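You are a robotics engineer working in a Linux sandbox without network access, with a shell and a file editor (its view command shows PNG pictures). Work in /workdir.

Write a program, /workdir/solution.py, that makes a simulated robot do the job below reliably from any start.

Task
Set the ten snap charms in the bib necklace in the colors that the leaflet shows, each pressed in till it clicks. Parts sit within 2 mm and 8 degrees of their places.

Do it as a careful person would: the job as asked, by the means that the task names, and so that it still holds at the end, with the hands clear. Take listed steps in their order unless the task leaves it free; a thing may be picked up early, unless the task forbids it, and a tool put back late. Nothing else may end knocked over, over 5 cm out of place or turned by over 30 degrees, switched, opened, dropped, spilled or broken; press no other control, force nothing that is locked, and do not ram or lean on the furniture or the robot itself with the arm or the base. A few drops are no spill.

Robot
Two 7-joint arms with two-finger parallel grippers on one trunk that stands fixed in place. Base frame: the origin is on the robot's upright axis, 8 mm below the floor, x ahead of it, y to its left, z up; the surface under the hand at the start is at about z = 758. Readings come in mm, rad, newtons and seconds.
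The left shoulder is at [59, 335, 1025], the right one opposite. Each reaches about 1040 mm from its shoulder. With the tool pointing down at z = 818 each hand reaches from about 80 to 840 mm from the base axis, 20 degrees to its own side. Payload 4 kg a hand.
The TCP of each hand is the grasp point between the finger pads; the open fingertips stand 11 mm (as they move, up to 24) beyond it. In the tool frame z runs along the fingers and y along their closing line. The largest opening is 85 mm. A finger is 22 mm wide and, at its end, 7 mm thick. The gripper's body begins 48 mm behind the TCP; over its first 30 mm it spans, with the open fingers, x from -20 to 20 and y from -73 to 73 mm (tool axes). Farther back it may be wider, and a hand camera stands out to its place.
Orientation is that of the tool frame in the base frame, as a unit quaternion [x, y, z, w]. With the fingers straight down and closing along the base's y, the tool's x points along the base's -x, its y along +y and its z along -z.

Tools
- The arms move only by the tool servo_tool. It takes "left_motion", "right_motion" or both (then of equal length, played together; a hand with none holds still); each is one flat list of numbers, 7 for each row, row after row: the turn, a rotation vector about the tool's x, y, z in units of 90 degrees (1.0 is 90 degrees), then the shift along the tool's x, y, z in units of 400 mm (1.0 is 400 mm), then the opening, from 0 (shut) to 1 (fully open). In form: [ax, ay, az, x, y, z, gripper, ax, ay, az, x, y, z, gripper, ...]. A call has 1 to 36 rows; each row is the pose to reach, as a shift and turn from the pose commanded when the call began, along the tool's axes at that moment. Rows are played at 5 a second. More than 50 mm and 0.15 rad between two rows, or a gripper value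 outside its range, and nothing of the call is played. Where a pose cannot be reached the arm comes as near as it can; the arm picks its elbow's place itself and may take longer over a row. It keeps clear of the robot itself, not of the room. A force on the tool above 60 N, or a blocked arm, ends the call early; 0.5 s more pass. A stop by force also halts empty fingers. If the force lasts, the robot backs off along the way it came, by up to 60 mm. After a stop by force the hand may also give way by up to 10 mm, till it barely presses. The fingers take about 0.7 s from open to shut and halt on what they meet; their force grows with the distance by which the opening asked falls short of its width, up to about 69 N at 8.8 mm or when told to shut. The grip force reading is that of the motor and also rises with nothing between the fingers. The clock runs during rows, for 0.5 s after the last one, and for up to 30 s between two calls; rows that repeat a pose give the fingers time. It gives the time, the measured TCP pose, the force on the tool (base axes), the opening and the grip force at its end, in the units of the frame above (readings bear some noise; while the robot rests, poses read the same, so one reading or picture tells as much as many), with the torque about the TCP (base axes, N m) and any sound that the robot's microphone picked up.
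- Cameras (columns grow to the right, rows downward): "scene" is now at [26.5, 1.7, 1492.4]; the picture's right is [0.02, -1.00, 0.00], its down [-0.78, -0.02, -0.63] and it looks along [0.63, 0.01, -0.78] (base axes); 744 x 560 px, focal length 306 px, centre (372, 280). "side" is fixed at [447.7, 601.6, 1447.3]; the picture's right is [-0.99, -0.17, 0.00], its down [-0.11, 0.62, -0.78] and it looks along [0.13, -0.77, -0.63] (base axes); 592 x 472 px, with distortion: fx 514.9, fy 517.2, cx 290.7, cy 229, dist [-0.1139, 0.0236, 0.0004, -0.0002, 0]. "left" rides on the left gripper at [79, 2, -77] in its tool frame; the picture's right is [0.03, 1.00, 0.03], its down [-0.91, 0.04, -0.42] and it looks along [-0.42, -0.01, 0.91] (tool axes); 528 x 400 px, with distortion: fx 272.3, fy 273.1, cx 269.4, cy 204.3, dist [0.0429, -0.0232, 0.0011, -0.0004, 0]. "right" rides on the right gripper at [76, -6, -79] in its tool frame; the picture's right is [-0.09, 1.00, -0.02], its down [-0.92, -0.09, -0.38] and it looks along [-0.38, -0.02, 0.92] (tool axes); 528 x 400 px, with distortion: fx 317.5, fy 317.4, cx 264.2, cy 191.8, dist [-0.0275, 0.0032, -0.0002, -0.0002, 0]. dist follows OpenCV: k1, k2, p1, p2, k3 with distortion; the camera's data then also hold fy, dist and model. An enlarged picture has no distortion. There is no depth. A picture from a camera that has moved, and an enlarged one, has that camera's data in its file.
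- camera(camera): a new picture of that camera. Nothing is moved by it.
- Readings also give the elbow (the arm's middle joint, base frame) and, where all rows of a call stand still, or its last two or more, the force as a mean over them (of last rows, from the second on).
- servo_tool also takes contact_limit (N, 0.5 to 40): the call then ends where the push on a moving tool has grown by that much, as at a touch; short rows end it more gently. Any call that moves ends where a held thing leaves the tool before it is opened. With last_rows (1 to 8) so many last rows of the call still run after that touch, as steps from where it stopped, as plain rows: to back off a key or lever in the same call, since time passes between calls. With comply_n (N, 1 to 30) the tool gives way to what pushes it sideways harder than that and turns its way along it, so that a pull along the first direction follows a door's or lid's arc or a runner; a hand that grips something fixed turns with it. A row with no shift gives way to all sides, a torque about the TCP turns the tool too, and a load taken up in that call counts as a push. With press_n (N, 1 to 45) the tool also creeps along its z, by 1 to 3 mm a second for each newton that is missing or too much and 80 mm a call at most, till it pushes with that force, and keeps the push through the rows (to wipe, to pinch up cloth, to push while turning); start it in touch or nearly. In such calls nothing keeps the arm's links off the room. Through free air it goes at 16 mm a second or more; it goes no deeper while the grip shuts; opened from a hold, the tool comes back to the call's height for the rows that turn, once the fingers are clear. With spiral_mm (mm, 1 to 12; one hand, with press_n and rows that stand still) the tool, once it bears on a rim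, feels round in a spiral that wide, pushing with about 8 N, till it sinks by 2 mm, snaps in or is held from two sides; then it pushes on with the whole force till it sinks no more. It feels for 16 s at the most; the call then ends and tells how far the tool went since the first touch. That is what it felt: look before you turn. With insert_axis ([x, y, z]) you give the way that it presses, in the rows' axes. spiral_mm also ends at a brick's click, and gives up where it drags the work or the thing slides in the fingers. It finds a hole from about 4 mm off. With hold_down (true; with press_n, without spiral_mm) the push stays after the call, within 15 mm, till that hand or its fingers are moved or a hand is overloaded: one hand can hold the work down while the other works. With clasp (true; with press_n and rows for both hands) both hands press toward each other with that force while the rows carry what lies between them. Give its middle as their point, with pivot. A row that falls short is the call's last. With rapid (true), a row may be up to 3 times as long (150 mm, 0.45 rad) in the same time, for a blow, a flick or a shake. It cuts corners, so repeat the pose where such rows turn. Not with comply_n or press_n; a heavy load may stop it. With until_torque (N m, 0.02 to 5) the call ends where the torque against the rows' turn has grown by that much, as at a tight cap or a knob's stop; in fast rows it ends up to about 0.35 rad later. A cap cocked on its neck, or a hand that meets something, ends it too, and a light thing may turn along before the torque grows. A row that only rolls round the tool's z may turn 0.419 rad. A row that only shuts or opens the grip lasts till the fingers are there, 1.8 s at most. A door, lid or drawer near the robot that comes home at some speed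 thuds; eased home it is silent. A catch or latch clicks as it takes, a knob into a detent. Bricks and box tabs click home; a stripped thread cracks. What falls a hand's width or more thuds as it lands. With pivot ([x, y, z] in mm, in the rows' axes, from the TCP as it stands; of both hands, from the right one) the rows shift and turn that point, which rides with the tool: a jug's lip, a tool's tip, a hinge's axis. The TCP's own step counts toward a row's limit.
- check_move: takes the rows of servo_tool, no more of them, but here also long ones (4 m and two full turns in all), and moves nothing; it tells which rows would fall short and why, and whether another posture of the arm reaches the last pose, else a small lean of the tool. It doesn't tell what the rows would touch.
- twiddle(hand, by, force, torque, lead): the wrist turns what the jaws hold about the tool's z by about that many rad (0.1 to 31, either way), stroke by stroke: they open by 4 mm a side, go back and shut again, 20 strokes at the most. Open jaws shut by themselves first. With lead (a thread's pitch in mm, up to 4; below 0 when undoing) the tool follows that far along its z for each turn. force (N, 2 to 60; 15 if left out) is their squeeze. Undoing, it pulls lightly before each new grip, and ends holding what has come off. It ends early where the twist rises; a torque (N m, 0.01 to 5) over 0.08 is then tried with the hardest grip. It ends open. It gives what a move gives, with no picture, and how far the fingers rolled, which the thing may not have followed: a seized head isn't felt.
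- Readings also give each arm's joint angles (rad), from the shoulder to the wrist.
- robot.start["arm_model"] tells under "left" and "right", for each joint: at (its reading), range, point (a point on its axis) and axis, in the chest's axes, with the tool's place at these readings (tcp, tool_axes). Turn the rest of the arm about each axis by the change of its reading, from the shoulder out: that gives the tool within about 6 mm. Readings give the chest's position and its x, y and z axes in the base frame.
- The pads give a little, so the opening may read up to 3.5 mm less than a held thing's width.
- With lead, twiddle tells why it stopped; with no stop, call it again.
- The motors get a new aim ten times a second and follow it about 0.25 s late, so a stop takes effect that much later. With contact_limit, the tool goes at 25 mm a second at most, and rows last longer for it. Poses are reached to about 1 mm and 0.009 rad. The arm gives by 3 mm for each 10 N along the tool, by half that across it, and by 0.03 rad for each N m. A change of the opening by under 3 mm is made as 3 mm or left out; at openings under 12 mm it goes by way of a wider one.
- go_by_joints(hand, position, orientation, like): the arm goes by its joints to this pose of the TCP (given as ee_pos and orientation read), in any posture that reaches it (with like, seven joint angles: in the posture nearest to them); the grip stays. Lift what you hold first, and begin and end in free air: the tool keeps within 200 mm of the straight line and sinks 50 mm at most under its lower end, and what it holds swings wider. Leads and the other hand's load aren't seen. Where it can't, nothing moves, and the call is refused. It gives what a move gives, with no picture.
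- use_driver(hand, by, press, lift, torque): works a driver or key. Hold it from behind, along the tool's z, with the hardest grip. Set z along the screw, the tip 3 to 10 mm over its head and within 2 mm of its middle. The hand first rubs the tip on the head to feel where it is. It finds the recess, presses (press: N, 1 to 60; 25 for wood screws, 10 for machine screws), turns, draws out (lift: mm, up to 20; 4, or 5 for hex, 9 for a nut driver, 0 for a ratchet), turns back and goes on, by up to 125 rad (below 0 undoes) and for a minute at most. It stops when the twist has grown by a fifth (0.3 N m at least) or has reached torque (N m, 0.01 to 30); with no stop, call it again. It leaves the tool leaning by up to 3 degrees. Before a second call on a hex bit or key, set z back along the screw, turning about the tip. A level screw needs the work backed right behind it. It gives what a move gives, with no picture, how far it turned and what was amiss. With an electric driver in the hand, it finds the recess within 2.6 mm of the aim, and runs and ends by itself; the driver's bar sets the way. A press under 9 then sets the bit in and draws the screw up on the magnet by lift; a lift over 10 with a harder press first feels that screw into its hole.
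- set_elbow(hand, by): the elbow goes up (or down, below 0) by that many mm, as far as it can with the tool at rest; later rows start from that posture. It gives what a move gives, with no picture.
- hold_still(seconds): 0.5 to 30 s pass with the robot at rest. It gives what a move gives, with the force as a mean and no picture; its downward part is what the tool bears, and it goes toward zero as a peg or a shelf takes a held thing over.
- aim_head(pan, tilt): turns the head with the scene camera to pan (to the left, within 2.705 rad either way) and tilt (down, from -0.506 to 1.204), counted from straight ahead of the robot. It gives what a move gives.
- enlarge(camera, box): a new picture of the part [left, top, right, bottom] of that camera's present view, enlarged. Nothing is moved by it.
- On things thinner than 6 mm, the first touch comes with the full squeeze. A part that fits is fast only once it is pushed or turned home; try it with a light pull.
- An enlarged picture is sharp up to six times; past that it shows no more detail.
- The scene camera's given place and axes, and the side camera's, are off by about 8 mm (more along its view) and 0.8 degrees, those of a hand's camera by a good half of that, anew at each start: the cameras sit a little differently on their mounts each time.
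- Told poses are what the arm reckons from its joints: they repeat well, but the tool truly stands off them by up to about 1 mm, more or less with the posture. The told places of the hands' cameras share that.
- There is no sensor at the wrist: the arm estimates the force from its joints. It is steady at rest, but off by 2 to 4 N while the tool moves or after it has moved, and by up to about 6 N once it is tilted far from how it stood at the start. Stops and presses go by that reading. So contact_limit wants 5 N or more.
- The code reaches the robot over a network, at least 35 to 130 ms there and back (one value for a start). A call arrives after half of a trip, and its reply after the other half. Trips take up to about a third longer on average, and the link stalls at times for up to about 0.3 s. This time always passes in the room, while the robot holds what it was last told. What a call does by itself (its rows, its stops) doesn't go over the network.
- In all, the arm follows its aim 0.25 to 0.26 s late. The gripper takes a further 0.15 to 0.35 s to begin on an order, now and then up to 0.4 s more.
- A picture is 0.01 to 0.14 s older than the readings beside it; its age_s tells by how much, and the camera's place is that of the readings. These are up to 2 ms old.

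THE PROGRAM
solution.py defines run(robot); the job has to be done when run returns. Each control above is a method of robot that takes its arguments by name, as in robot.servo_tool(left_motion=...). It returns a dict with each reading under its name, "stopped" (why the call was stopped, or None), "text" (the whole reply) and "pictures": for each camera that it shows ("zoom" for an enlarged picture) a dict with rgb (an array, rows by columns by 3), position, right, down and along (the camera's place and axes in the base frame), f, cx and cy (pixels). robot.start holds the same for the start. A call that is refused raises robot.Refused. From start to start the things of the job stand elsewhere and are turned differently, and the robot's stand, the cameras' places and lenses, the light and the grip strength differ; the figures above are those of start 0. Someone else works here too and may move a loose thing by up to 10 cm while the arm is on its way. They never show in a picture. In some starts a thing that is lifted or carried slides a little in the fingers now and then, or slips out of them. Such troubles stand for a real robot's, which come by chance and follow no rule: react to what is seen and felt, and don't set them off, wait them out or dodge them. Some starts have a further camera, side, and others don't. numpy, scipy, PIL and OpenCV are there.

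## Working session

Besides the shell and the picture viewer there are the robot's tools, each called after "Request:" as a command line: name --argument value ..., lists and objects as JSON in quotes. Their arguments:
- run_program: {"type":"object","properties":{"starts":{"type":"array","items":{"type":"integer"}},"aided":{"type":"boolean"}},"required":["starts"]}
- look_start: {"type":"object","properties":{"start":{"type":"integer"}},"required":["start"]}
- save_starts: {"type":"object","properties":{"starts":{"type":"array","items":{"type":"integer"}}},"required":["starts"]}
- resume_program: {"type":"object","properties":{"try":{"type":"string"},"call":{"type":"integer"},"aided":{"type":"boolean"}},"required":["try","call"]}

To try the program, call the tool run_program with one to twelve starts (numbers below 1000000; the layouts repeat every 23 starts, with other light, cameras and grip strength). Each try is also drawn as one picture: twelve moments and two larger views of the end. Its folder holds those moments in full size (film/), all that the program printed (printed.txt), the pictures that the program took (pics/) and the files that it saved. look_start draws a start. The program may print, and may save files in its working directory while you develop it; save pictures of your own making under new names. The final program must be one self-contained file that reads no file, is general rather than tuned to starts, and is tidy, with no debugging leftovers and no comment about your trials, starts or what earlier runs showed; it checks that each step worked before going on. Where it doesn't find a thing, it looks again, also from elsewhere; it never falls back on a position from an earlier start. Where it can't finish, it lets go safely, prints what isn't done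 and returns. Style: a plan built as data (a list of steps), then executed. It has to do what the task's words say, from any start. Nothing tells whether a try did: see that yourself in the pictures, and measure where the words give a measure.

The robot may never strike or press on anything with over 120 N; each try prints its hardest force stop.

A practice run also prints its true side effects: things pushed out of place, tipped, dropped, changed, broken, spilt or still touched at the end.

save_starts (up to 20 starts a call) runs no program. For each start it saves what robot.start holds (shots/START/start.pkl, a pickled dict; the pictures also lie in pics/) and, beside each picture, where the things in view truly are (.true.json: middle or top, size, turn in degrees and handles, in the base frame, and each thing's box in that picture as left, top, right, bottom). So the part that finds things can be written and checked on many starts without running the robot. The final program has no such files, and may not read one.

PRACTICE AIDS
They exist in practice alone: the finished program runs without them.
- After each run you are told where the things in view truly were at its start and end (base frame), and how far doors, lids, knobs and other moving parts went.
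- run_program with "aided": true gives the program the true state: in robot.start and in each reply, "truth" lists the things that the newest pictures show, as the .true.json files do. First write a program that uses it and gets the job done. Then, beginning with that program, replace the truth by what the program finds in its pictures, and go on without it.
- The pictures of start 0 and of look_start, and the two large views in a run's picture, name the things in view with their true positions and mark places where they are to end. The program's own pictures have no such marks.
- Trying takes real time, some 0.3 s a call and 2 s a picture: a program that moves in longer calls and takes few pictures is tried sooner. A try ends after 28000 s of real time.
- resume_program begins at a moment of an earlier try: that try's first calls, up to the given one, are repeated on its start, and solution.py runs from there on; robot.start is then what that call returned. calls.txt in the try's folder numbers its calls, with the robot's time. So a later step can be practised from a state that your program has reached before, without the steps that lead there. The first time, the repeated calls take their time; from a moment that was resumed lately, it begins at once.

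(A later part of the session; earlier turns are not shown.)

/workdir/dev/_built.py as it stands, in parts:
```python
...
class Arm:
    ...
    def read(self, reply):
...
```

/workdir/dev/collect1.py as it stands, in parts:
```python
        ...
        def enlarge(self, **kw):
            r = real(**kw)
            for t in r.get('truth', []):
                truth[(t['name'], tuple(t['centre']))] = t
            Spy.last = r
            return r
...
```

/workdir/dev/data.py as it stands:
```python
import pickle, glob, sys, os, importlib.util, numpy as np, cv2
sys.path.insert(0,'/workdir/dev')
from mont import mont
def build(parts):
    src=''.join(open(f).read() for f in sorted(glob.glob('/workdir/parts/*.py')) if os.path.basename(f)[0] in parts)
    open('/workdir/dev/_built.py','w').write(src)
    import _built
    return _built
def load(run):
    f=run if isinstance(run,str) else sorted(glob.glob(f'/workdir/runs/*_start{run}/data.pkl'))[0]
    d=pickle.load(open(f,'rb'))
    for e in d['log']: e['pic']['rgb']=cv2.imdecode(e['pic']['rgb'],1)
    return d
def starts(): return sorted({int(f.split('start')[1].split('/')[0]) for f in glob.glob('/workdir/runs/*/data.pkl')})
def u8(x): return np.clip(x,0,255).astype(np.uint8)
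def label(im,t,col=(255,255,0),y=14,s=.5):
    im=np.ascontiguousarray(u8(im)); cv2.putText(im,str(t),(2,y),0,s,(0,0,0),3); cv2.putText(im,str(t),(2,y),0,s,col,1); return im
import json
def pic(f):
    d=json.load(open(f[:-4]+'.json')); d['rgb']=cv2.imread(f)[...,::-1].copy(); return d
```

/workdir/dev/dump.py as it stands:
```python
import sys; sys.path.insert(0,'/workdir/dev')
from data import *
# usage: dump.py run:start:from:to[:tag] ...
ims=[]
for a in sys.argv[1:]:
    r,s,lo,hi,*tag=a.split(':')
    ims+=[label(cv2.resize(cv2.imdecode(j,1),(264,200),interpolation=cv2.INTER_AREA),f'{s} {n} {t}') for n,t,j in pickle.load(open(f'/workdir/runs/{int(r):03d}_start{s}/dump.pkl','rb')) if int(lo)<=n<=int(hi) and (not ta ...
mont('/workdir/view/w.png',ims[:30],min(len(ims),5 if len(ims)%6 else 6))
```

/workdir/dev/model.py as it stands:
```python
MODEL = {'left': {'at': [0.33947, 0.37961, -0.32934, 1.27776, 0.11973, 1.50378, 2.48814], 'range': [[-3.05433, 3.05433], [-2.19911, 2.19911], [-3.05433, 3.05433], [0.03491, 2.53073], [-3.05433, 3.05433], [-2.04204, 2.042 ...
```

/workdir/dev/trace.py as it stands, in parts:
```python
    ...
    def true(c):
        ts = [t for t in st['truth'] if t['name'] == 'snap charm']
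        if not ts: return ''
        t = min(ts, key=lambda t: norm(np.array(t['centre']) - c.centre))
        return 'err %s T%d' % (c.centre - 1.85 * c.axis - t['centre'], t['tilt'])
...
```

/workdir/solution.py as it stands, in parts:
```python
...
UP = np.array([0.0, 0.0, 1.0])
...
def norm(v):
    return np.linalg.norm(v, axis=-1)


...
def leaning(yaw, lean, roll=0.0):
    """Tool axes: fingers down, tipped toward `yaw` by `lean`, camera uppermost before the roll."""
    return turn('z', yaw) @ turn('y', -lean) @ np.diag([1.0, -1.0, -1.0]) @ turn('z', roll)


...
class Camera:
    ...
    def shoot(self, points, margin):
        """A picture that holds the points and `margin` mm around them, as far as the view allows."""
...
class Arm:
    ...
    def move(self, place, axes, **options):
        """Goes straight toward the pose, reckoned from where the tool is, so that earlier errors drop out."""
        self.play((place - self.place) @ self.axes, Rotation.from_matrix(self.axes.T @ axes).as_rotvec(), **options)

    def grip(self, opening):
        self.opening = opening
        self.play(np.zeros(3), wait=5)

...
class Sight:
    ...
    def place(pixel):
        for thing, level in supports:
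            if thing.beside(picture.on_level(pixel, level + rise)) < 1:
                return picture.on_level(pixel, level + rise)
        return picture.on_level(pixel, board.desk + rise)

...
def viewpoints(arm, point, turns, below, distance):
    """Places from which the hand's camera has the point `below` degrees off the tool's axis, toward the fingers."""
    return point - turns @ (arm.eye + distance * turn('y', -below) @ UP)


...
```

View /workdir/view/w.png

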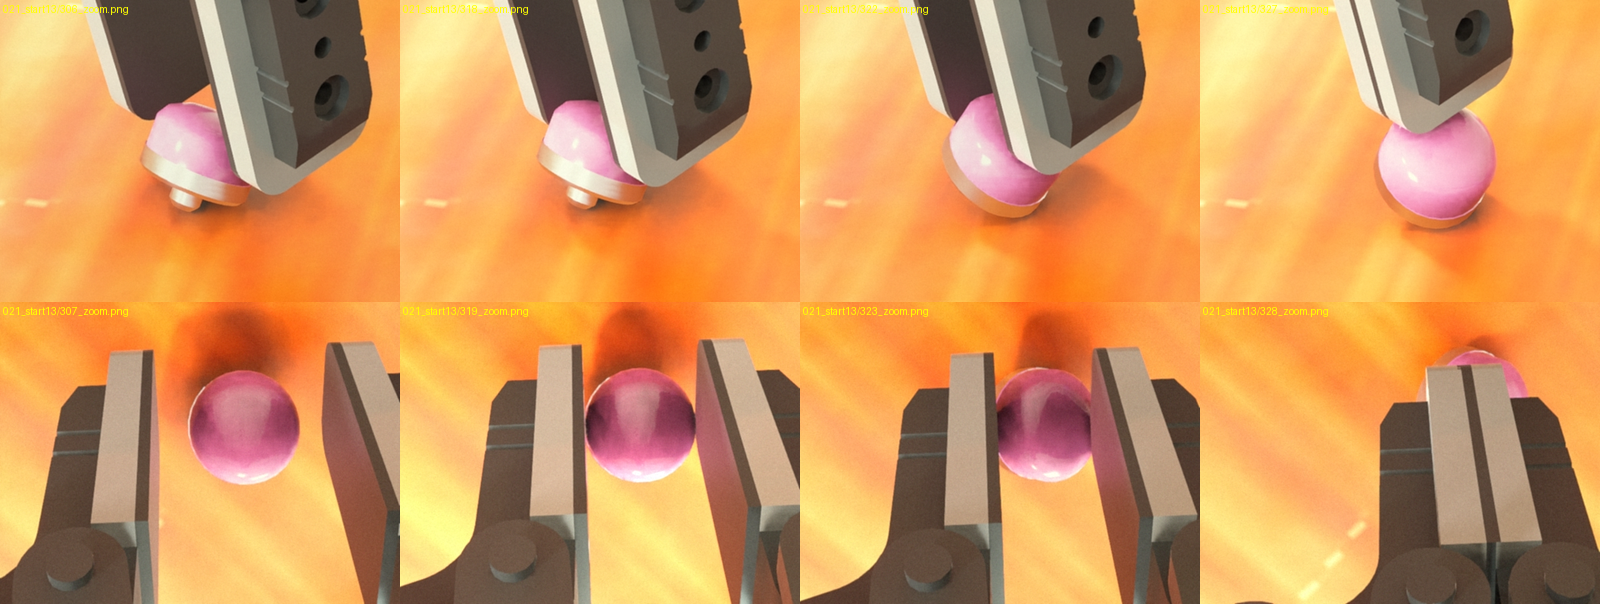

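```bash
cd /workdir && cat > dev/grips.py <<'E'
import sys,glob,re,numpy as np
rows=[]
for run in sys.argv[1:]:
  for d in sorted(glob.glob(f'/workdir/runs/{int(run):03d}_*')):
    L=open(d+'/log.txt').read().split('\n')
    for i,l in enumerate(L):
        if ' grasp ' in l:
            fit=[x for x in L[:i] if ' fit ' in x][-1]
            out=''
            ref=''
            for x in L[i+1:i+8]:
                if 'refind' in x and not ref: ref=x
                if ' held ' in x or 'SETBACK' in x: out=x; break
            e=re.search(r'err (\[.*?\]) T(\d+)',ref or fit)
            g=re.search(r'grasp (\w)\w+ (\w)\w+ cost (\S+) lean (\S+) yaw \S+ side (\S+) open \d+ (\[.*?\])',l)
            t=re.search(r'tilt (\d+)',fit).group(1)
            rows.append((int(t),d.split('start')[1],l.split()[0],*g.groups(),e and e.groups(),re.sub(r'\[.*\]','',out[11:70])))
seen=0
for r in sorted(rows):
    if r[0]==0 and 'held' in r[-1]:
        seen+=1
        if seen%6: continue
    print(*r)
E
python dev/grips.py 20 | cut -c1-170
```

```text
0 0 294 l T 0.9 30 0 [-8.  0. 22.] ('[-0.3 -0.  -0.3]', '0') held True  lam 30 w -0.4
0 13 165 l T 2.4 46 0 [-8. -0. 22.] ('[-0.9 -0.7  0.8]', '0') held True  lam 46 w -0.4
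0 13 453 l T 0.7 30 0 [-8. -0. 22.] ('[-0.1 -0.4  0.9]', '0') held True  lam 30 w -0.6
0 17 639 r T 0.8 22 0 [-8.  -0.  21.1] ('[-0.7  1.2 -1.6]', '0') held True  lam 22 w -0.6
0 17 739 r T 1.5 30 0 [-8.   0.  21.1] ('[-51.1 -14.   -1.9]', '13') SETBACK the charm is no longer where it was
0 18 119 l T 5.1 46 0 [-8.  -0.  21.9] ('[ 0.2 -0.1  0.6]', '0') held True  lam 46 w -0.5
0 18 787 l T 0.9 30 0 [-8.  -0.  21.9] ('[ 0.4 -0.1 -0.1]', '0') held True  lam 30 w -0.1
0 2 281 l T 0.9 30 0 [-8.  0. 22.] ('[1.2 0.1 0.7]', '0') held True  lam 30 w -0.3
0 2 396 l T 1.0 22 0 [-8. -0. 22.] ('[-41.6 -17.   -1.4]', '0') SETBACK the charm is no longer where it was
0 22 184 r T 1.0 30 0 [-8.  0. 22.] ('[-0.6  0.9 -0.1]', '0') held True  lam 30 w -0.2
0 3 137 r T 1.0 30 0 [-8.   0.  21.1] ('[-0.8  0.2  0.6]', '0') held True  lam 30 w 0.0
0 3 414 r T 0.9 22 0 [-8.  -0.  21.1] ('[ 0.3 -0.1  0.9]', '0') held True  lam 22 w -0.8
0 9 251 l T 0.8 30 0 [-8.  0. 22.] ('[ 0.3  0.1 -0.4]', '0') held True  lam 30 w -0.2
28 13 254 l T 1.0 12 7 [-8. -0. 22.] ('[ 0.2 -0.1  1.2]', '31')   STOP stopped in row 2 (left hand): the held thing left th
28 17 538 l T 2.3 46 5 [-8.  -0.  21.1] ('[-0.3 -0.1  0.6]', '31') held True  lam 18 w -0.2
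28 2 451 l T 1.4 46 -6 [-8.  0. 22.] ('[ 0.5 -1.1  0. ]', '31') held True  lam 19 w -0.3
28 9 464 l T 1.1 12 6 [-8.  0. 22.] ('[ 0.  -0.  -0.4]', '31') held True  lam 39 w -0.2
29 2 105 l T 1.8 46 0 [-8. -0. 22.] ('[ 0.8 -0.5 -0.2]', '31') held True  lam 17 w -0.6
29 3 381 l T 1.1 -0 5 [-8.   0.  21.1] ('[-0.5 -0.1  1.2]', '31') held True  lam 28 w -0.3
30 13 139 l T 5.2 22 -7 [-8.  0. 22.] ('[-1.1 -0.2  0.3]', '31') SETBACK the fingers missed the charm
30 22 295 l T 6.5 22 10 [-8.  -0.  22.8] ('[ 0.8 -0.5  0.4]', '31') held True  lam 50 w -0.2
31 2 213 r T 2.0 46 -3 [-8. -0. 22.] ('[-1.3  1.1 -2.6]', '31') held True  lam 15 w -0.6
85 22 1561 r F 6.4 -12 0 [ 4.  -0.  22.8] ('[-1.9  0.   1.8]', '31') held False  lam 73 w -0.2
88 17 513 l F 8.2 54 1 [-8.   0.  19.5] ('[0.1 0.1 0.2]', '90') held False  lam -34 w -0.6
88 2 378 l F 6.7 22 -1 [-6. -0. 22.] ('[1.2 0.4 0.2]', '90') held False  lam -66 w -0.3
88 22 1357 r F 6.8 -0 1 [ 4.   0.  22.8] ('[-0.6  0.4  0.8]', '31') held False  lam 88 w 0.2
89 18 874 l F 6.8 -0 1 [ 4.   0.  22.7] ('[0.2 0.4 0.3]', '90') held False  lam 89 w -0.5
89 22 413 r F 8.2 46 0 [-6.  -0.  21.2] ('[-0.4  0.7  0.8]', '90') held False  lam -43 w -0.8
89 3 357 l F 5.8 38 -0 [-6.   0.  21.1] ('[-0.9  0.2  1.7]', '90') held False  lam -51 w -0.8
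89 9 385 l F 9.6 30 0 [-6.   0.  21.2] ('[0.7 0.4 0.3]', '90') held False  lam 119 w -0.7
90 9 287 r F 7.3 -35 0 [ 6.  -0.  21.2] ('[-0.3  0.1  1.3]', '90') held False  lam 55 w -0.2
90 9 406 l F 6.8 -0 0 [ 4.  -0.  22.8] ('[0.7 0.7 0. ]', '90') held False  lam 90 w -0.7
91 18 207 l F 5.9 -12 1 [ 2.  -0.  22.7] ('[-0.4 -0.7  0.4]', '90') held False  lam 80 w -0.5
98 22 945 r F 6.4 -24 1 [ 6.  0. 22.] ('[-1.5 -0.2  1.9]', '31') held False  lam 74 w 0.2
106 22 1379 r F 7.8 -23 6 [ 8.   0.  21.2] ('[-0.9  0.7  1.5]', '90') held False  lam 83 w -0.2
114 22 1333 r F 9.0 -23 9 [ 8. -0. 22.] ('[-1.1  1.4  3.3]', '31') held False  lam 92 w -0.8
114 22 1537 r F 8.6 -24 0 [ 8.   0.  21.2] ('[-1.4  1.1  3.3]', '31') held False  lam 90 w -0.2
118 18 91 r F 11.7 54 0 [-8.  -0.  21.1] ('[  39.1 -668.6   -4.4]', '180') SETBACK the hand met something: stopped in row 2 (right han
127 22 1468 r F 9.1 -35 0 [ 8.   0.  21.2] ('[-1.   1.1  2.4]', '90') held False  lam 92 w 0.5
128 13 235 l F 10.4 38 2 [-8.  0. 22.] ('[ 0.9  0.1 -1.3]', '90') held False  lam -91 w -0.6
134 22 701 r F 9.3 -35 1 [ 8.  0. 22.] ('[0.8 1.2 0.5]', '90') held False  lam 99 w 0.5
136 22 1513 r F 10.3 0 8 [-4. -0. 22.] ('[-0.9  1.3  2.9]', '0') held False  lam 137 w 0.2
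137 22 1275 r F 9.9 -12 4 [ 8.  0. 22.] ('[-0.8  1.1  3.4]', '0') held False  lam 125 w -0.2
138 22 926 r F 10.0 12 2 [-6.  -0.  21.2] ('[-0.9  0.7  2.9]', '0') held False  lam 150 w -0.2
139 22 440 r F 9.7 0 -5 [-4. -0. 22.] ('[-1.8  0.9  4.3]', '31') held False  lam 140 w -0.2
140 22 996 r F 9.8 0 2 [-6.   0.  21.2] ('[-0.3  0.5  2.8]', '0') held False  lam 140 w -0.2
141 22 731 r F 9.6 0 2 [-6.  -0.  21.2] ('[0.3 1.3 3.7]', '0') held False  lam 141 w -0.2
142 22 1178 r F 9.9 -12 -3 [ 8.  0. 22.] ('[-1.1  0.3  3.2]', '0') held False  lam 130 w 0.2
142 22 1490 r F 10.1 0 0 [ 8.   0.  21.2] ('[-1.7  0.3  4.4]', '31') held False  lam 142 w 0.2
143 22 755 r F 9.6 0 0 [ 2.   0.  21.2] ('[-0.3  2.1  3.4]', '0') held False  lam 144 w -0.2
145 22 1204 r F 10.3 0 3 [-6.  -0.  21.2] ('[-1.   1.3  4.1]', '0') held False  lam 145 w -0.2
146 22 1252 r F 10.4 1 15 [-4.  0. 22.] ('[-1.   1.5  3.5]', '0') held False  lam 150 w -0.8
146 22 778 r F 9.7 0 0 [ 4.  -0.  21.2] ('[-0.7  1.1  3.9]', '0') held False  lam 147 w -0.2
148 22 1228 r F 9.9 -12 8 [ 8.  0. 22.] ('[-0.3  1.1  3.8]', '0') held False  lam 138 w -0.8
148 22 837 r F 10.0 0 0 [ 2.   0.  21.2] ('[-0.4  1.3  4.1]', '0') held False  lam 148 w -0.2
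154 22 858 r F 9.9 -12 5 [ 8.  -0.  21.2] ('[-1.1  1.3  4.3]', '0') held False  lam 143 w -0.8
160 22 473 r F 13.7 -24 0 [ 8.  -0.  22.8] ('[ 1.6  0.9 -3.3]', '180') held False  lam 136 w -0.2
161 22 906 r F 10.4 -12 -5 [ 8.  -0.  21.2] ('[-0.6  1.1  3.9]', '0') held False  lam 150 w -0.2
165 22 880 r F 10.0 -24 8 [ 8.  0. 22.] ('[-0.3  1.3  4.6]', '0')   STOP stopped in row 2 (right hand): the held thing left t
180 13 204 r F 13.0 54 0 [-8. -0. 22.] ('[ 1.4  0.2 -0.7]', '180') held False  lam -126 w -0.4
180 17 137 r F 14.1 54 0 [-8.  -0.  22.7] ('[ 0.1  1.5 -1. ]', '180') SETBACK the hand met something: stopped in row 2 (right han
180 17 486 r F 15.7 54 0 [-8.   0.  21.9] ('[-0.8  1.6 -1. ]', '180') held False  lam -126 w -0.2
180 18 827 l F 10.4 -35 0 [ 8.  -0.  21.9] ('[ 0.5  0.  -0.8]', '180') SETBACK the fingers missed the charm
180 18 852 l F 10.6 -35 0 [ 8.  -0.  21.9] ('[-0.4  0.5 -1.4]', '180') held False  lam 145 w -0.1
180 2 350 l F 15.2 54 0 [-8.  -0.  22.8] ('[ 2.   0.2 -0.2]', '180') held False  lam -126 w -0.3
180 22 674 r F 11.4 54 0 [-8.  -0.  22.8] ('[0.5 0.5 0.4]', '180') held False  lam -126 w -0.8
180 22 970 r F 11.0 -35 0 [ 8. -0. 22.] ('[-0.6  1.4 -0.3]', '180') held False  lam 145 w -0.2
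180 9 444 l F 11.1 -35 0 [ 8. -0. 22.] ('[-0.3  0.4 -1.6]', '180') held False  lam 145 w -0.2
```

```bash
cd /workdir && cat > dev/exp7.py <<'E'


def run(robot):
    np.set_printoptions(precision=1, suppress=True, linewidth=200)
    st = dict(robot.start); st['pictures'] = {k: robot.camera(camera=k)['pictures'][k] for k in ('left', 'right')}
    st.setdefault('arm_model', MODEL)
    class R:
        start = st; Refused = robot.Refused
        def __getattr__(self, n): return getattr(robot, n)
    a, b = Arm(R(), 'left'), Arm(R(), 'right')
    c = a.place + a.axes @ [-8, 0, 22]
    A = leaning(100, 62)
    b.move(viewpoints(b, c, A, 5, 260) + 80 * UP, A); b.move(viewpoints(b, c, A, 5, 260), A)
    def show(tag):
        b.camera.shoot(c, 25)
        r = robot.enlarge(camera='left', box=[150, 150, 380, 399])
        print(tag, a.width, a.place, a.force, str(a.stopped)[:70], [(t['centre'], t['tilt'], t['yaw']) for t in r['truth'] if t['name'] == 'snap charm' and norm(t['centre'] - c) < 30])
    p0, A0 = a.place.copy(), a.axes.copy()
    ax = A0 @ [math.sin(0.7), 0, -math.cos(0.7)]
    for d in (3, 2, 1.3, 0.6, 0):
        a.move(p0 - d * ax, A0)
        print('at', d, (a.place - p0) @ ax)
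        a.grip(0); show(d)
        if a.width < 5: break
        a.grip(27)
E
cat parts/*.py dev/model.py dev/exp7.py > solution.py; head -c 300 dev/model.py
```

```text
MODEL = {'left': {'at': [0.33947, 0.37961, -0.32934, 1.27776, 0.11973, 1.50378, 2.48814], 'range': [[-3.05433, 3.05433], [-2.19911, 2.19911], [-3.05433, 3.05433], [0.03491, 2.53073], [-3.05433, 3.05433], [-2.04204, 2.04204], [-3.05433, 3.05433]], 'point': [[60.0, 330.0, -128.4], [61.8, 335.1, 0.0],
```

Request:
resume_program --try "020_start13" --call 261 --aided true

```text
start 13: the program ran to its end; ended at 428 s after 23 calls; force stops 0; side effects: the hand isn't clear of bib board; picture: runs/022_start13/film.png
truly, at the start (base frame, mm): necklace board middle [549.0, -241.0, 771.0], turned -95.0 degrees; snap charm middle [578.0, -6.0, 778.0], turned 86.0 degrees; snap charm middle [745.0, -43.0, 766.0], turned -154.0 degrees; snap charm middle [595.0, 43.0, 766.0], turned 64.0 degrees; snap charm middle [772.0, -103.0, 766.0], turned -93.0 degrees; snap charm middle [554.0, -62.0, 780.0], turned -93.0 degrees; snap charm middle [593.0, -64.0, 780.0], turned -93.0 degrees; snap charm middle [515.0, -3.0, 778.0], turned 175.0 degrees; snap charm middle [619.0, -7.0, 778.0], turned 27.0 degrees; snap charm middle [682.0, 59.0, 766.0], turned -61.0 degrees; snap charm middle [632.0, -100.0, 766.0], turned -122.0 degrees; leaflet middle [802.0, -424.0, 952.0], turned -94.0 degrees; label printer print button middle [819.0, -230.0, 845.0], slid to -0.0 (shut 0.0, open 2.0); charm holder middle [594.0, -44.0, 767.0], turned -93.0 degrees; label printer power button middle [824.0, -162.0, 845.0], slid to -0.0 (shut 0.0, open 2.0); tape roll middle [864.0, -375.0, 1240.0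], turned -95.0 degrees
truly, at the end (base frame, mm): necklace board middle [549.0, -241.0, 771.0], turned -95.0 degrees; snap charm middle [568.0, -190.0, 789.0], turned 53.0 degrees; snap charm middle [561.0, -259.0, 789.0], turned 102.0 degrees; snap charm middle [564.0, -225.0, 789.0], turned 39.0 degrees; snap charm middle [707.0, 30.0, 765.0], turned 140.0 degrees; snap charm middle [554.0, -62.0, 780.0], turned -93.0 degrees; snap charm middle [593.0, -64.0, 780.0], turned -93.0 degrees; snap charm middle [515.0, -3.0, 778.0], turned 175.0 degrees; snap charm middle [619.0, -7.0, 778.0], turned 27.0 degrees; snap charm middle [692.0, 68.0, 766.0], turned -123.0 degrees; snap charm middle [632.0, -100.0, 766.0], turned -122.0 degrees; charm holder middle [594.0, -44.0, 767.0], turned -93.0 degrees; label printer power button middle [824.0, -163.0, 845.0], slid to -0.0 (shut 0.0, open 2.0); order slip middle [581.0, 296.0, 758.0], turned -94.0 degrees; hang tag middle [705.0, 267.0, 758.0], turned -89.0 degrees; label printer print button middle [820.0, -230.0, 845.0], slid to -0.0 (shut 0.0, open 2.0)
truly, parts that move: label printer print button slides from 0 (shut) to 2 (open) mm: -0 at the start, -0 to -0 on the way, -0 at the end; label printer power button slides from 0 (shut) to 2 (open) mm: -0 at the start, -0 to -0 on the way, -0 at the end
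at 3 -3.2870935512080486
3 18.3 [576.5  73.8 789.4] [1.6 0.9 1.4] None [([577.0, 71.0, 766.0], 30, -77.0)]
at 2 -2.710686396350794
2 18.3 [576.6  73.8 789.4] [1.6 0.8 1.3] None [([577.0, 71.0, 766.0], 31, -77.0)]
at 1.3 -1.085301655100322
1.3 18.3 [577.   75.1 790.5] [1.2 0.8 1.2] None [([577.0, 71.0, 766.0], 31, -77.0)]
at 0.6 0.061615727349784176
0.6 0.0 [577.1  75.  791.7] [0.9 0.5 1.5] stopped in row 6 (left hand): the held thing left the tool; the comman []
```

```bash
cd /workdir && awk '$1>=810 && $1<=862' runs/020_start18/log.txt | cut -c1-200; echo; awk '$1>=120 && $1<=150' runs/020_start17/log.txt | cut -c1-200;  awk '$1>=75 && $1<=100' runs/020_start18/log.txt | cut -c1-200
```

```text
 813  1189   joints left
 816  1189 survey [584.9  68.8 769.4] 278.6 1.056 [574.5 244.  754.3] ye580,222:0.72 pi516,317:0.28 pu629,185:0.04
 816  1189 choose pink [516.4 317.9 748.1] tilt 180 az -180 tr 0.28
 816  1189 views ['0.4', '0.4', '2.1']
 824  1201 fit left 2 pink [515.4 319.2 748.1] tilt 180 az -180 tr 0.88 err [ 0.4  0.2 -1. ] T180
 827  1208 fit left 3 pink [515.5 319.  748.3] tilt 180 az -180 tr 0.87 err [ 0.5  0.  -0.8] T180
 827  1208 grasp left False cost 10.4 lean -35 yaw -92 side 0 open 28 [ 8.  -0.  21.9] clear [ 3.2 23. ]
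 832  1220   lower 0 [-0.1  0.1 -0.2]
 833  1222 SETBACK the fingers missed the charm
 841  1230 survey [584.9  68.8 769.4] 278.6 1.056 [574.4 244.  754.3] ye580,222:0.73 pi564,340:0.27 pu629,185:0.04
 841  1230 choose pink [564.8 340.2 748.1] tilt 180 az -180 tr 0.27
 841  1230 views ['1.8', '0.8', '3.1']
 849  1242 fit left 2 pink [563.  341.2 748. ] tilt 180 az -180 tr 0.70 err [-1.   0.2 -1.2] T180
 852  1249 fit left 3 pink [563.6 341.5 747.8] tilt 180 az -180 tr 0.60 err [-0.4  0.5 -1.4] T180
 852  1249 grasp left False cost 10.6 lean -35 yaw -119 side 0 open 28 [ 8.  -0.  21.9] clear [ 2.6 22.4]
 857  1261   lower 0 [0.4 0.1 0.6]
 859  1265 held False [ 8.5  0.  22.2] lam 145 w -0.1
 859  1265 lay cost 9.9 lean 40 yaw 94 side 0 open 26 [511.6 349.3 770.1] tilt 105

 123   178 survey [ 610.  -165.   768.4] 266.0 1.054 [676.2  65.4 753.4] bl750,110:0.93 bl708,39:0.89 pu658,140:0.88 pi776,6:0.87 re598,57:0.84 ye671,45:0.70 pi673,104:0.68 te859,23:0.18 re870,-147:0.
 129   178 choose teal [859.7  23.3 747.2] tilt 180 az -180 tr 0.18
 129   178 views ['0.4', '0.7', '0.4']
 134   190 fit right 2 teal [862.3  24.4 746. ] tilt 180 az -180 tr 0.76 err [ 0.3  1.4 -1.1] T180
 137   197 fit right 3 teal [862.1  24.5 746.1] tilt 180 az -180 tr 0.80 err [ 0.1  1.5 -1. ] T180
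 137   197 grasp right False cost 14.1 lean 54 yaw 4 side 0 open 28 [-8.  -0.  22.7] clear [2.1 2.6]
 143   208   STOP stopped in row 2 (right hand): the force on the tool changed by as much as was asked; the commanded pose now l
 143   208 SETBACK the hand met something: stopped in row 2 (right hand): the force on the tool changed by as much as was asked; the commanded pose now lies on the row's line, as far along as the tool
 149   226   joints right
  75   104 survey [584.6  69.2 769.4] 278.7 1.056 [ 945.4 -423.4  754.3] pi701,296:0.96 pu629,184:0.12
  81   104 choose teal [ 658.3 -482.4  752. ] tilt 0 az 0 tr 0.14
  81   104 views ['0.2', '0.2', '0.4']
  89   122 fit right 2 teal [ 666.3 -480.7  746. ] tilt 128 az -174 tr 0.53 err [  37.8 -666.5   -3.9] T180
  91   124 fit right 3 teal [ 666.1 -480.7  745.5] tilt 118 az -175 tr 0.54 err [  37.7 -666.6   -4.6] T180
  91   124 grasp right False cost 11.7 lean 54 yaw 6 side 0 open 28 [-8.  -0.  21.1] clear [-0.4 28.3]
  94   130 refind [ 1.4 -2.   0.2] 0.50 err [  39.1 -668.6   -4.4] T180
  96   133   STOP stopped in row 2 (right hand): the force on the tool changed by as much as was asked; the commanded pose now l
  96   133 SETBACK the hand met something: stopped in row 2 (right hand): the force on the tool changed by as much as was asked; the commanded pose now lies on the row's line, as far along as the tool
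```

```bash
cd /workdir && python dev/dump.py 20:22:1480:1561:fit 20:22:430:440:fit 20:18:80:92:fit 20:17:130:138:fit
```

```text
(no output)
```

View /workdir/view/w.png

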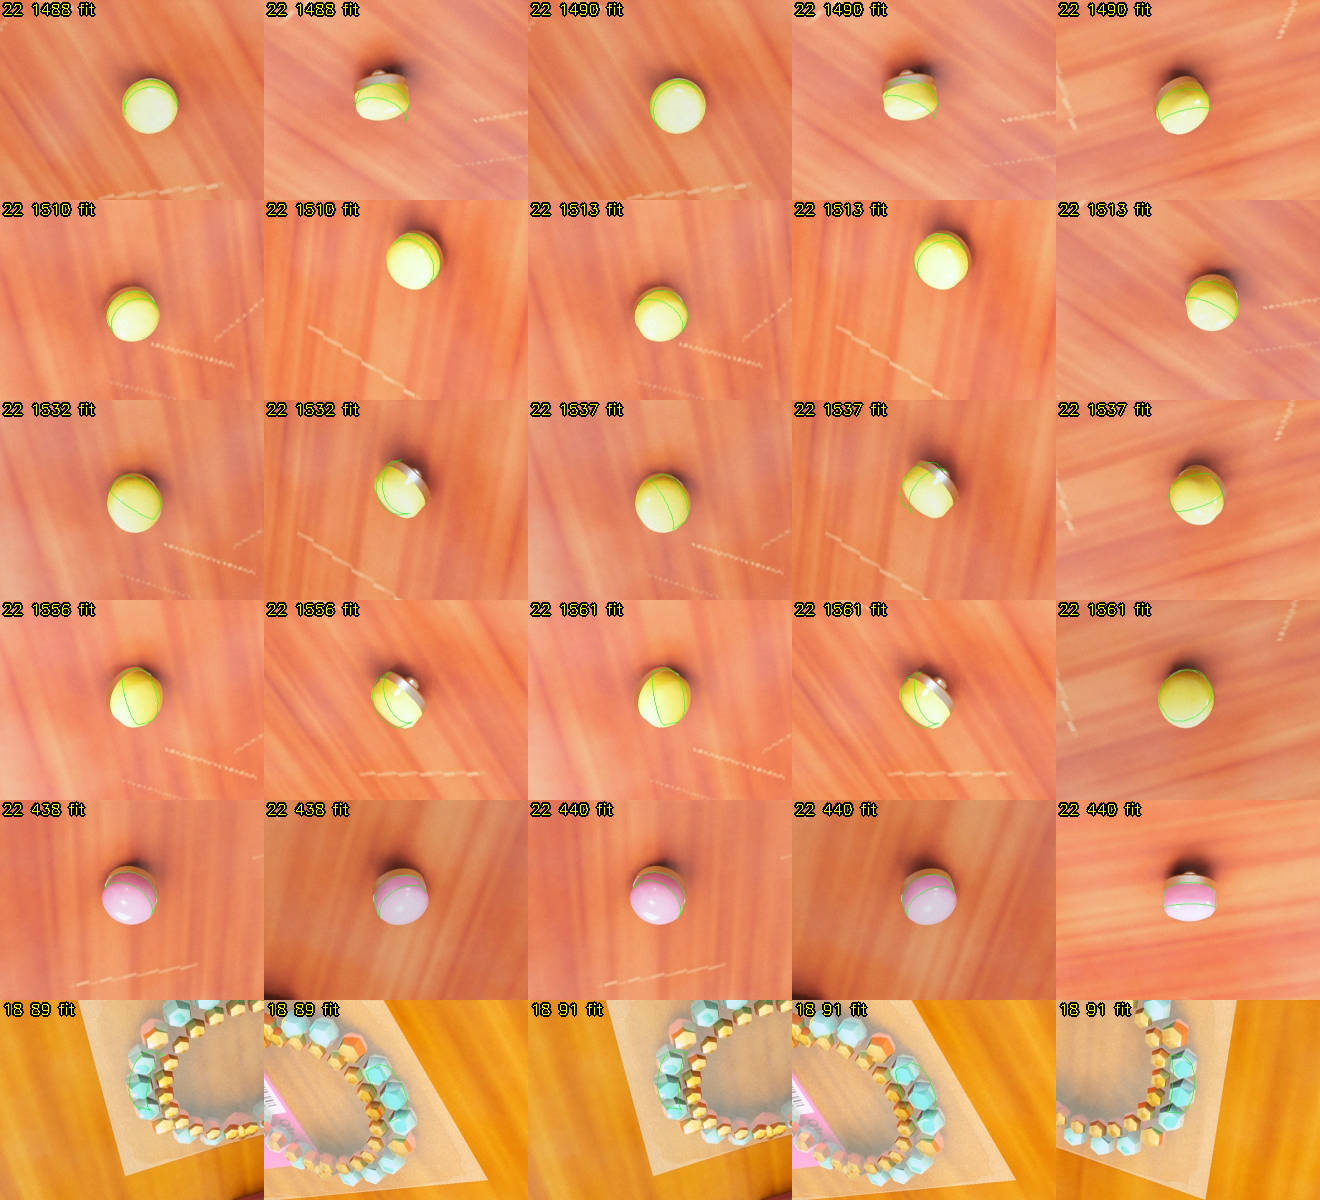

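```bash
cd /workdir && python dev/dump.py 20:17:137:137:fit 20:18:827:827:fit 20:18:852:852:fit 20:22:473:473:fit 20:22:674:674:fit 20:13:204:204:fit 20:13:235:235:fit 20:2:350:350:fit 20:9:444:444:fit 20:17:486:486:fit; ls shots | sort -n | tr '\n' ' '; python - <<'E'
import json,glob,numpy as np
np.set_printoptions(precision=0,suppress=True,linewidth=200)
for s in range(23):
    T={}
    for s2 in (s,s+23):
        fs=glob.glob(f'/workdir/shots/{s2}/pics/*.true.json')
        if fs: break
    for f in fs:
        d=json.load(open(f)); d=d if isinstance(d,list) else d.get('things',d)
        for t in d:
            c=t.get('centre') or t.get('middle')
            if c: T[(t['name'],tuple(c))]=t
    b=[(np.array(k[1]),t) for k,t in T.items() if k[0]=='necklace board']; h=[(np.array(k[1]),t) for k,t in T.items() if k[0]=='charm holder']
    if not(b and h): print(s,'?'); continue
    y=np.radians(h[0][1]['yaw']); R=np.array([[np.cos(y),-np.sin(y)],[np.sin(y),np.cos(y)]])
    print(s,b[0][0][:2],h[0][0][:2],'d %.0f'%np.linalg.norm(b[0][0]-h[0][0]),'dyaw %.0f'%(b[0][1]['yaw']-h[0][1]['yaw']),' '.join('%d,%d/%d'%(*((np.array(k[1])-h[0][0])[:2]@R),t.get('tilt',0)) for k,t in T.items() if k[0]=='snap charm' and (k[1][2]<h[0][0][2]+5 or t.get('tilt',0)>5)))
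E
```

```text
0 1 2 3 4 5 6 7 8 9 10 11 12 13 14 15 16 17 18 19 20 21 22 23 24 25 26 27 28 29 30 31 32 33 34 35 36 37 38 39 40 41 42 0 [ 593. -128.] [646. 100.] d 234 dyaw 155 -65,33/0 -105,16/0 17,110/0 -73,76/0 57,85/0
1 ?
2 ?
3 [540. -36.] [565. 173.] d 211 dyaw -28 -83,53/0 -92,-25/0 -97,12/0 -13,138/90
4 [ 577. -209.] [616.   6.] d 219 dyaw 215 -14,-11/31 -67,12/0 -122,20/0 -76,-30/0 40,-70/31
5 [ 612. -220.] [624.  40.] d 260 dyaw 13 -86,-58/0 -88,12/0 54,110/0 -107,47/0
6 ?
7 [ 648. -171.] [654.  38.] d 209 dyaw -20 55,-65/0 -95,-51/0 -112,68/0 -51,-6/0 24,105/0 -11,110/0
8 [591.  37.] [567. 215.] d 180 dyaw 168 -73,90/0 2,79/31 39,88/31 -66,20/0 -120,24/0
9 [ 617. -178.] [641.  85.] d 264 dyaw -27 -60,-33/0 -100,59/0 -155,-59/90 -65,45/0 -45,106/90
10 [652. -72.] [623. 150.] d 224 dyaw -4 -92,-52/0 6,0/31 -65,-15/0 65,-17/0 -68,58/0
11 [ 590. -276.] [676. -67.] d 226 dyaw 13 -99,-35/0 64,-35/0 -97,41/0 33,-80/31 -28,86/31 58,16/0
12 [ 628. -127.] [646. 115.] d 243 dyaw 15 -101,37/0 -85,-50/0 -104,74/180 79,15/0
13 [ 549. -241.] [594. -44.] d 202 dyaw -2 -8,150/31 -86,-3/0 49,180/180 -107,82/0 53,40/0
14 [ 656. -179.] [670.  54.] d 233 dyaw 50 -86,51/0 -73,-21/0 -131,47/0 -122,-44/0 31,63/31
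15 [ 639. -178.] [639.  83.] d 261 dyaw 63 -113,78/0 -118,6/0 -72,-16/0 -12,119/0
16 [591.   3.] [599. 239.] d 236 dyaw 202 33,112/0 60,-49/0 -106,29/0 -86,68/0 100,42/180 -69,-38/0 34,-9/31
17 [ 626. -167.] [678.  66.] d 239 dyaw 6 -88,20/0 10,188/180 -70,-30/0 42,109/0 -56,65/0
18 [601.  72.] [574. 245.] d 175 dyaw -8 -97,42/0 -68,42/90 72,36/180 -91,114/0 -88,-34/180 -13,136/0
19 [ 541. -206.] [560.  28.] d 235 dyaw 139 -69,-12/0 -30,13/31 -97,77/0 -109,9/0
20 [ 674. -122.] [666.  78.] d 200 dyaw 3 62,88/0 -67,86/0 -52,-33/90 52,39/0 -64,46/0 -82,-5/0 -7,114/0
21 [547. -55.] [596. 166.] d 226 dyaw 1 -84,-43/0 61,50/31 -72,65/0
22 [ 651. -158.] [663.  67.] d 225 dyaw 106 -108,-34/0 36,106/0 -81,33/0 -68,-9/0 -52,146/31 56,44/90
```

View /workdir/view/w.png

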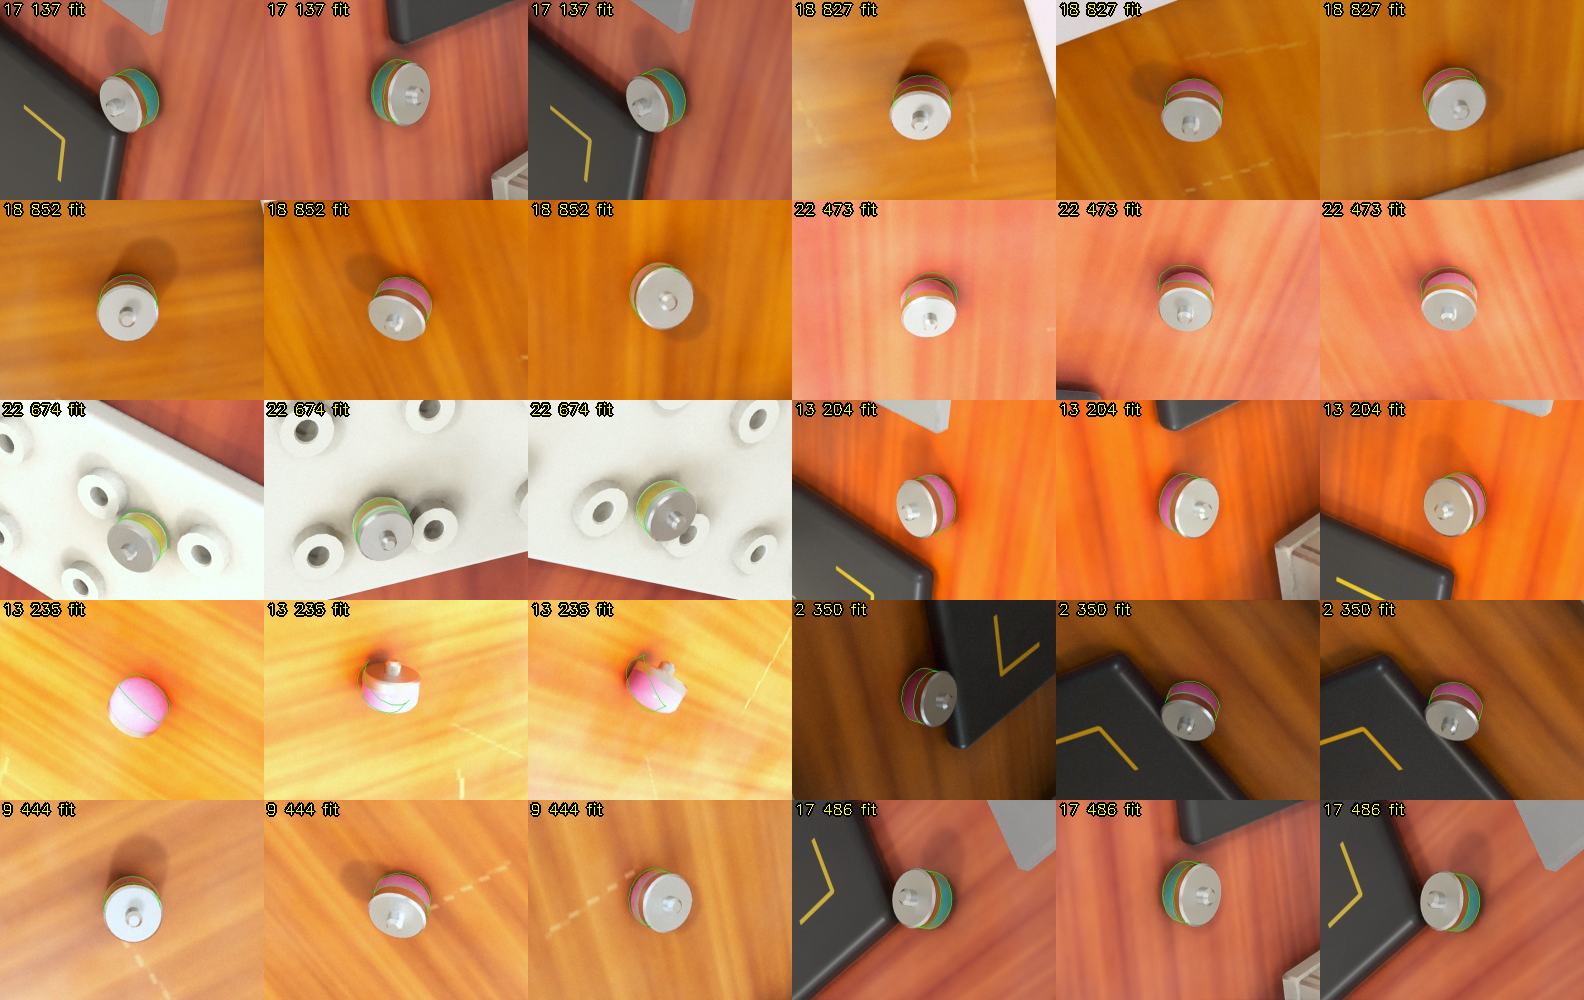

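```bash
cd /workdir && cat dev/t_fit.py dev/t_spot.py; grep -n -E "calib|survey" runs/020_start22/log.txt | head -8 | cut -c1-160; head -5 runs/020_start22/calls.txt | cut -c1-200; cat runs/020_start22/pics/438_zoom.json; nproc; free -g | head -2; du -sh runs; df -h . | tail -1
```

```text
import sys,time; sys.path.insert(0,'/workdir/dev')
from data import *
S=build('abcd')
np.set_printoptions(precision=1,suppress=True,linewidth=200)
cal=pickle.load(open('dev/cal.pkl','rb'))
bad=[];errs=[]
if os.environ.get('NOLEARN'): S.Sight.learn=lambda *a:None
for s in [int(a) for a in sys.argv[1:]] or starts():
    o=cal[s]
    if o['fix'] is None: continue
    d=load(s); L=[e for e in d['log'] if e['tag']=='charm']; sc=o['board']['scale']; t0=time.time(); row=[]; cols=[]
    for k in sorted({e['k'] for e in L}):
        es=[e for e in L if e['k']==k]; t=es[0]['t']; c=np.array(t['centre'],float)
        ps=[S.Picture(e['pic'],o['fix'],o['g']) for e in es]
        ls=[S.colour_layers(p,o['wood'],6)[0] for p in ps]
        col=max(S.COLOURS,key=lambda n:sum(l[S.family_of(n)][150:250,214:314].sum() for l in ls))
        near=c+[2,-2,5]
        si=[S.Sight(p,near,col,o['wood'],sc) for p in ps]; l0=[x.layer for x in si]
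        ch=S.fit_charm(si,near,col,sc)
        err=ch.centre-1.85*sc*ch.axis-c; tilt=S.angle_between(ch.axis,S.UP)
        row.append([*err,tilt-t['tilt'],ch.trust]); cols.append(ch.colour[:2])
        if abs(tilt-t['tilt'])>7 or ch.trust<.8 or S.norm(err)>2.7:
            print('   ',s,k,ch.colour,t['tilt'],'tilt %.0f trust %.2f'%(tilt,ch.trust),err)
            ims=[]
            for x,l in zip(si,l0):
                ol=S.cap_outlines(x.picture,(ch.centre+sc*S.CAP_MIDDLE*ch.axis)[None],ch.axis[None],sc)
                im=u8(x.picture.rgb); cv2.polylines(im,np.round(ol).astype(np.int32),True,(0,255,0),1)
                ims+=[im[100:300,164:364],u8(np.stack([l,x.layer,x.layer],-1)*255)[100:300,164:364]]
            bad.append(label(np.hstack(ims),f'{s} {k}'))
    row=np.array(row); print(s,len(row),'mean',np.median(row[:,:4],0),'sd',row[:,:4].std(0),'trust %.2f'%np.median(row[:,4]),'%.0fs'%(time.time()-t0),''.join(sorted(cols))=='blblpipipupureteteye')
if bad: mont('/workdir/view/a.png',bad[:20],2,900)
import sys,time; sys.path.insert(0,'/workdir/dev')
from data import *
S=build('abcd')
np.set_printoptions(precision=1,suppress=True,linewidth=200)
cal=pickle.load(open('dev/cal.pkl','rb'))
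for s in starts():
    o=cal[s]; d=load(s); E=lambda tag:[S.Picture(e['pic'],o['hfix'],o['hg']) for e in d['log'] if e['tag']==tag]
    b=S.Board(**o['board']); h=S.Holder(**o['holder']); t0=time.time()
    wide=E('wide')[0]; wood=S.desk_tint([wide],np.array([600,0,b.desk]),(170,400))
    r=S.read_panel(E('leaflet')[0])
    print(s,[p.tolist() for p in S.panel_places(wide)],r and ' '.join(c[:2] for c in r),end=' ')
    T=[e['t'] for e in d['log'] if e['tag']=='charm' and e['roll']==0]
    F=S.spot_charms(E('holder')[0],wood,b,h); used=set(); er=[]
    msg=''
    for t in T:
        c=np.array(t['centre'])+[0,0,1.85*np.cos(np.radians(t['tilt']))]
        k=min(range(len(F)),key=lambda k:S.norm(F[k].centre-c)); used.add(k); e=F[k].centre-c; er.append(e)
        if S.norm(e)>4 or F[k].trust<.6: msg+=f"\n      {F[k].colour} tilt {t['tilt']} {e} {F[k].trust:.2f} {F[k].axis[2]}"
    print(''.join(sorted(F[k].colour[:2] for k in used))=='blblpipipupureteteye',np.median(er,0),'false',[(F[k].colour[:2],*F[k].centre[:2].astype(int).tolist(),round(F[k].trust,2)) for k in range(len(F)) if k not in used and F[k].trust>.03 and F[k].centre[0]<820],'%.1fs'%(time.time()-t0),msg)
4:   5    16 survey [ 658.3 -167.2  777.9] 25.0 1.000 [661.3  69.1 764.3] pu610,170:0.91 pu640,135:0.90 re620,105:0.90 te609,25:0.85 bl681,152:0.85 bl757,48:0.8
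7:  11    16 survey [ 658.4 -167.2  777.9] 25.0 1.000 [661.3  69.1 764.3] pu610,170:0.92 re620,104:0.91 pu640,135:0.91 te609,25:0.85 bl681,152:0.85 bl757,48:0.8
8:  30    45 calib 6 [ 0.5 -0.4 -0.8  0.1 -0.3 -0.4] [ 657.9 -171.8  767.1] 0.968 rms 0.42
9:  50    74 calib 6 [-0.  -4.   0.9 -0.4  0.3 -0.4] [ 657.3 -170.1  766.8] 0.971 rms 0.35
11:  54    77 survey [ 668.1 -169.7  766.9] 25.0 0.970 [670.1  70.1 754.1] pu618,172:0.96 pu649,137:0.95 bl690,154:0.92 bl768,48:0.91 re629,106:0.90 te617,26:0.
12:  59    84 calib 2 [-3.3 -4.5  1.5 -0.6  0.3  0.7] [ 657.2 -170.2  766.9] 0.970 rms 0.28
14:  62    84 survey [ 657.2 -170.3  766.9] 24.3 0.970 [662.5  67.9 754.1] pu613,170:0.95 pu643,134:0.95 bl684,151:0.91 re623,104:0.91 te610,24:0.90 bl758,45:0.
30: 101   147 survey [ 657.2 -170.3  766.9] 24.3 0.970 [662.5  67.9 754.1] pu643,134:0.95 bl684,151:0.91 re622,104:0.91 te610,24:0.89 bl758,45:0.89 ye663,25:0.8
1 8.4 s go_by_joints
2 16.4 s go_by_joints
3 16.4 s enlarge
4 16.9 s enlarge
5 17.6 s enlarge
2
               total        used        free      shared  buff/cache   available
Mem:               3           0           3           0           0           3
1.5G	runs
/dev/vda        252G  3.2G   79G   4% /cat: runs/020_start22/pics/438_zoom.json: No such file or directory
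```

```bash
cd /workdir && ls runs/020_start22/pics | head -30 | tr '\n' ' '; ls runs/020_start22/pics | grep -c zoom.png; grep -c enlarge runs/020_start22/calls.txt; grep enlarge runs/020_start22/calls.txt | head -12 | tr '\n' ' '
```

```text
000_left.json 000_left.png 000_right.json 000_right.png 000_scene.json 000_scene.png 000_side.json 000_side.png 005_zoom.json 005_zoom.png 006_zoom.json 006_zoom.png 007_zoom.json 007_zoom.png 008_zoom.json 008_zoom.png 009_zoom.json 009_zoom.png 010_zoom.json 010_zoom.png 011_zoom.json 011_zoom.png 012_zoom.json 012_zoom.png 013_zoom.json 013_zoom.png 019_zoom.json 019_zoom.png 023_zoom.json 023_zoom.png 458
458
3 16.4 s enlarge 4 16.9 s enlarge 5 17.6 s enlarge 6 17.8 s enlarge 7 18.0 s enlarge 8 18.2 s enlarge 9 18.4 s enlarge 10 18.5 s enlarge 11 19.1 s enlarge 16 26.0 s enlarge 19 30.2 s enlarge 22 34.7 s enlarge 
```

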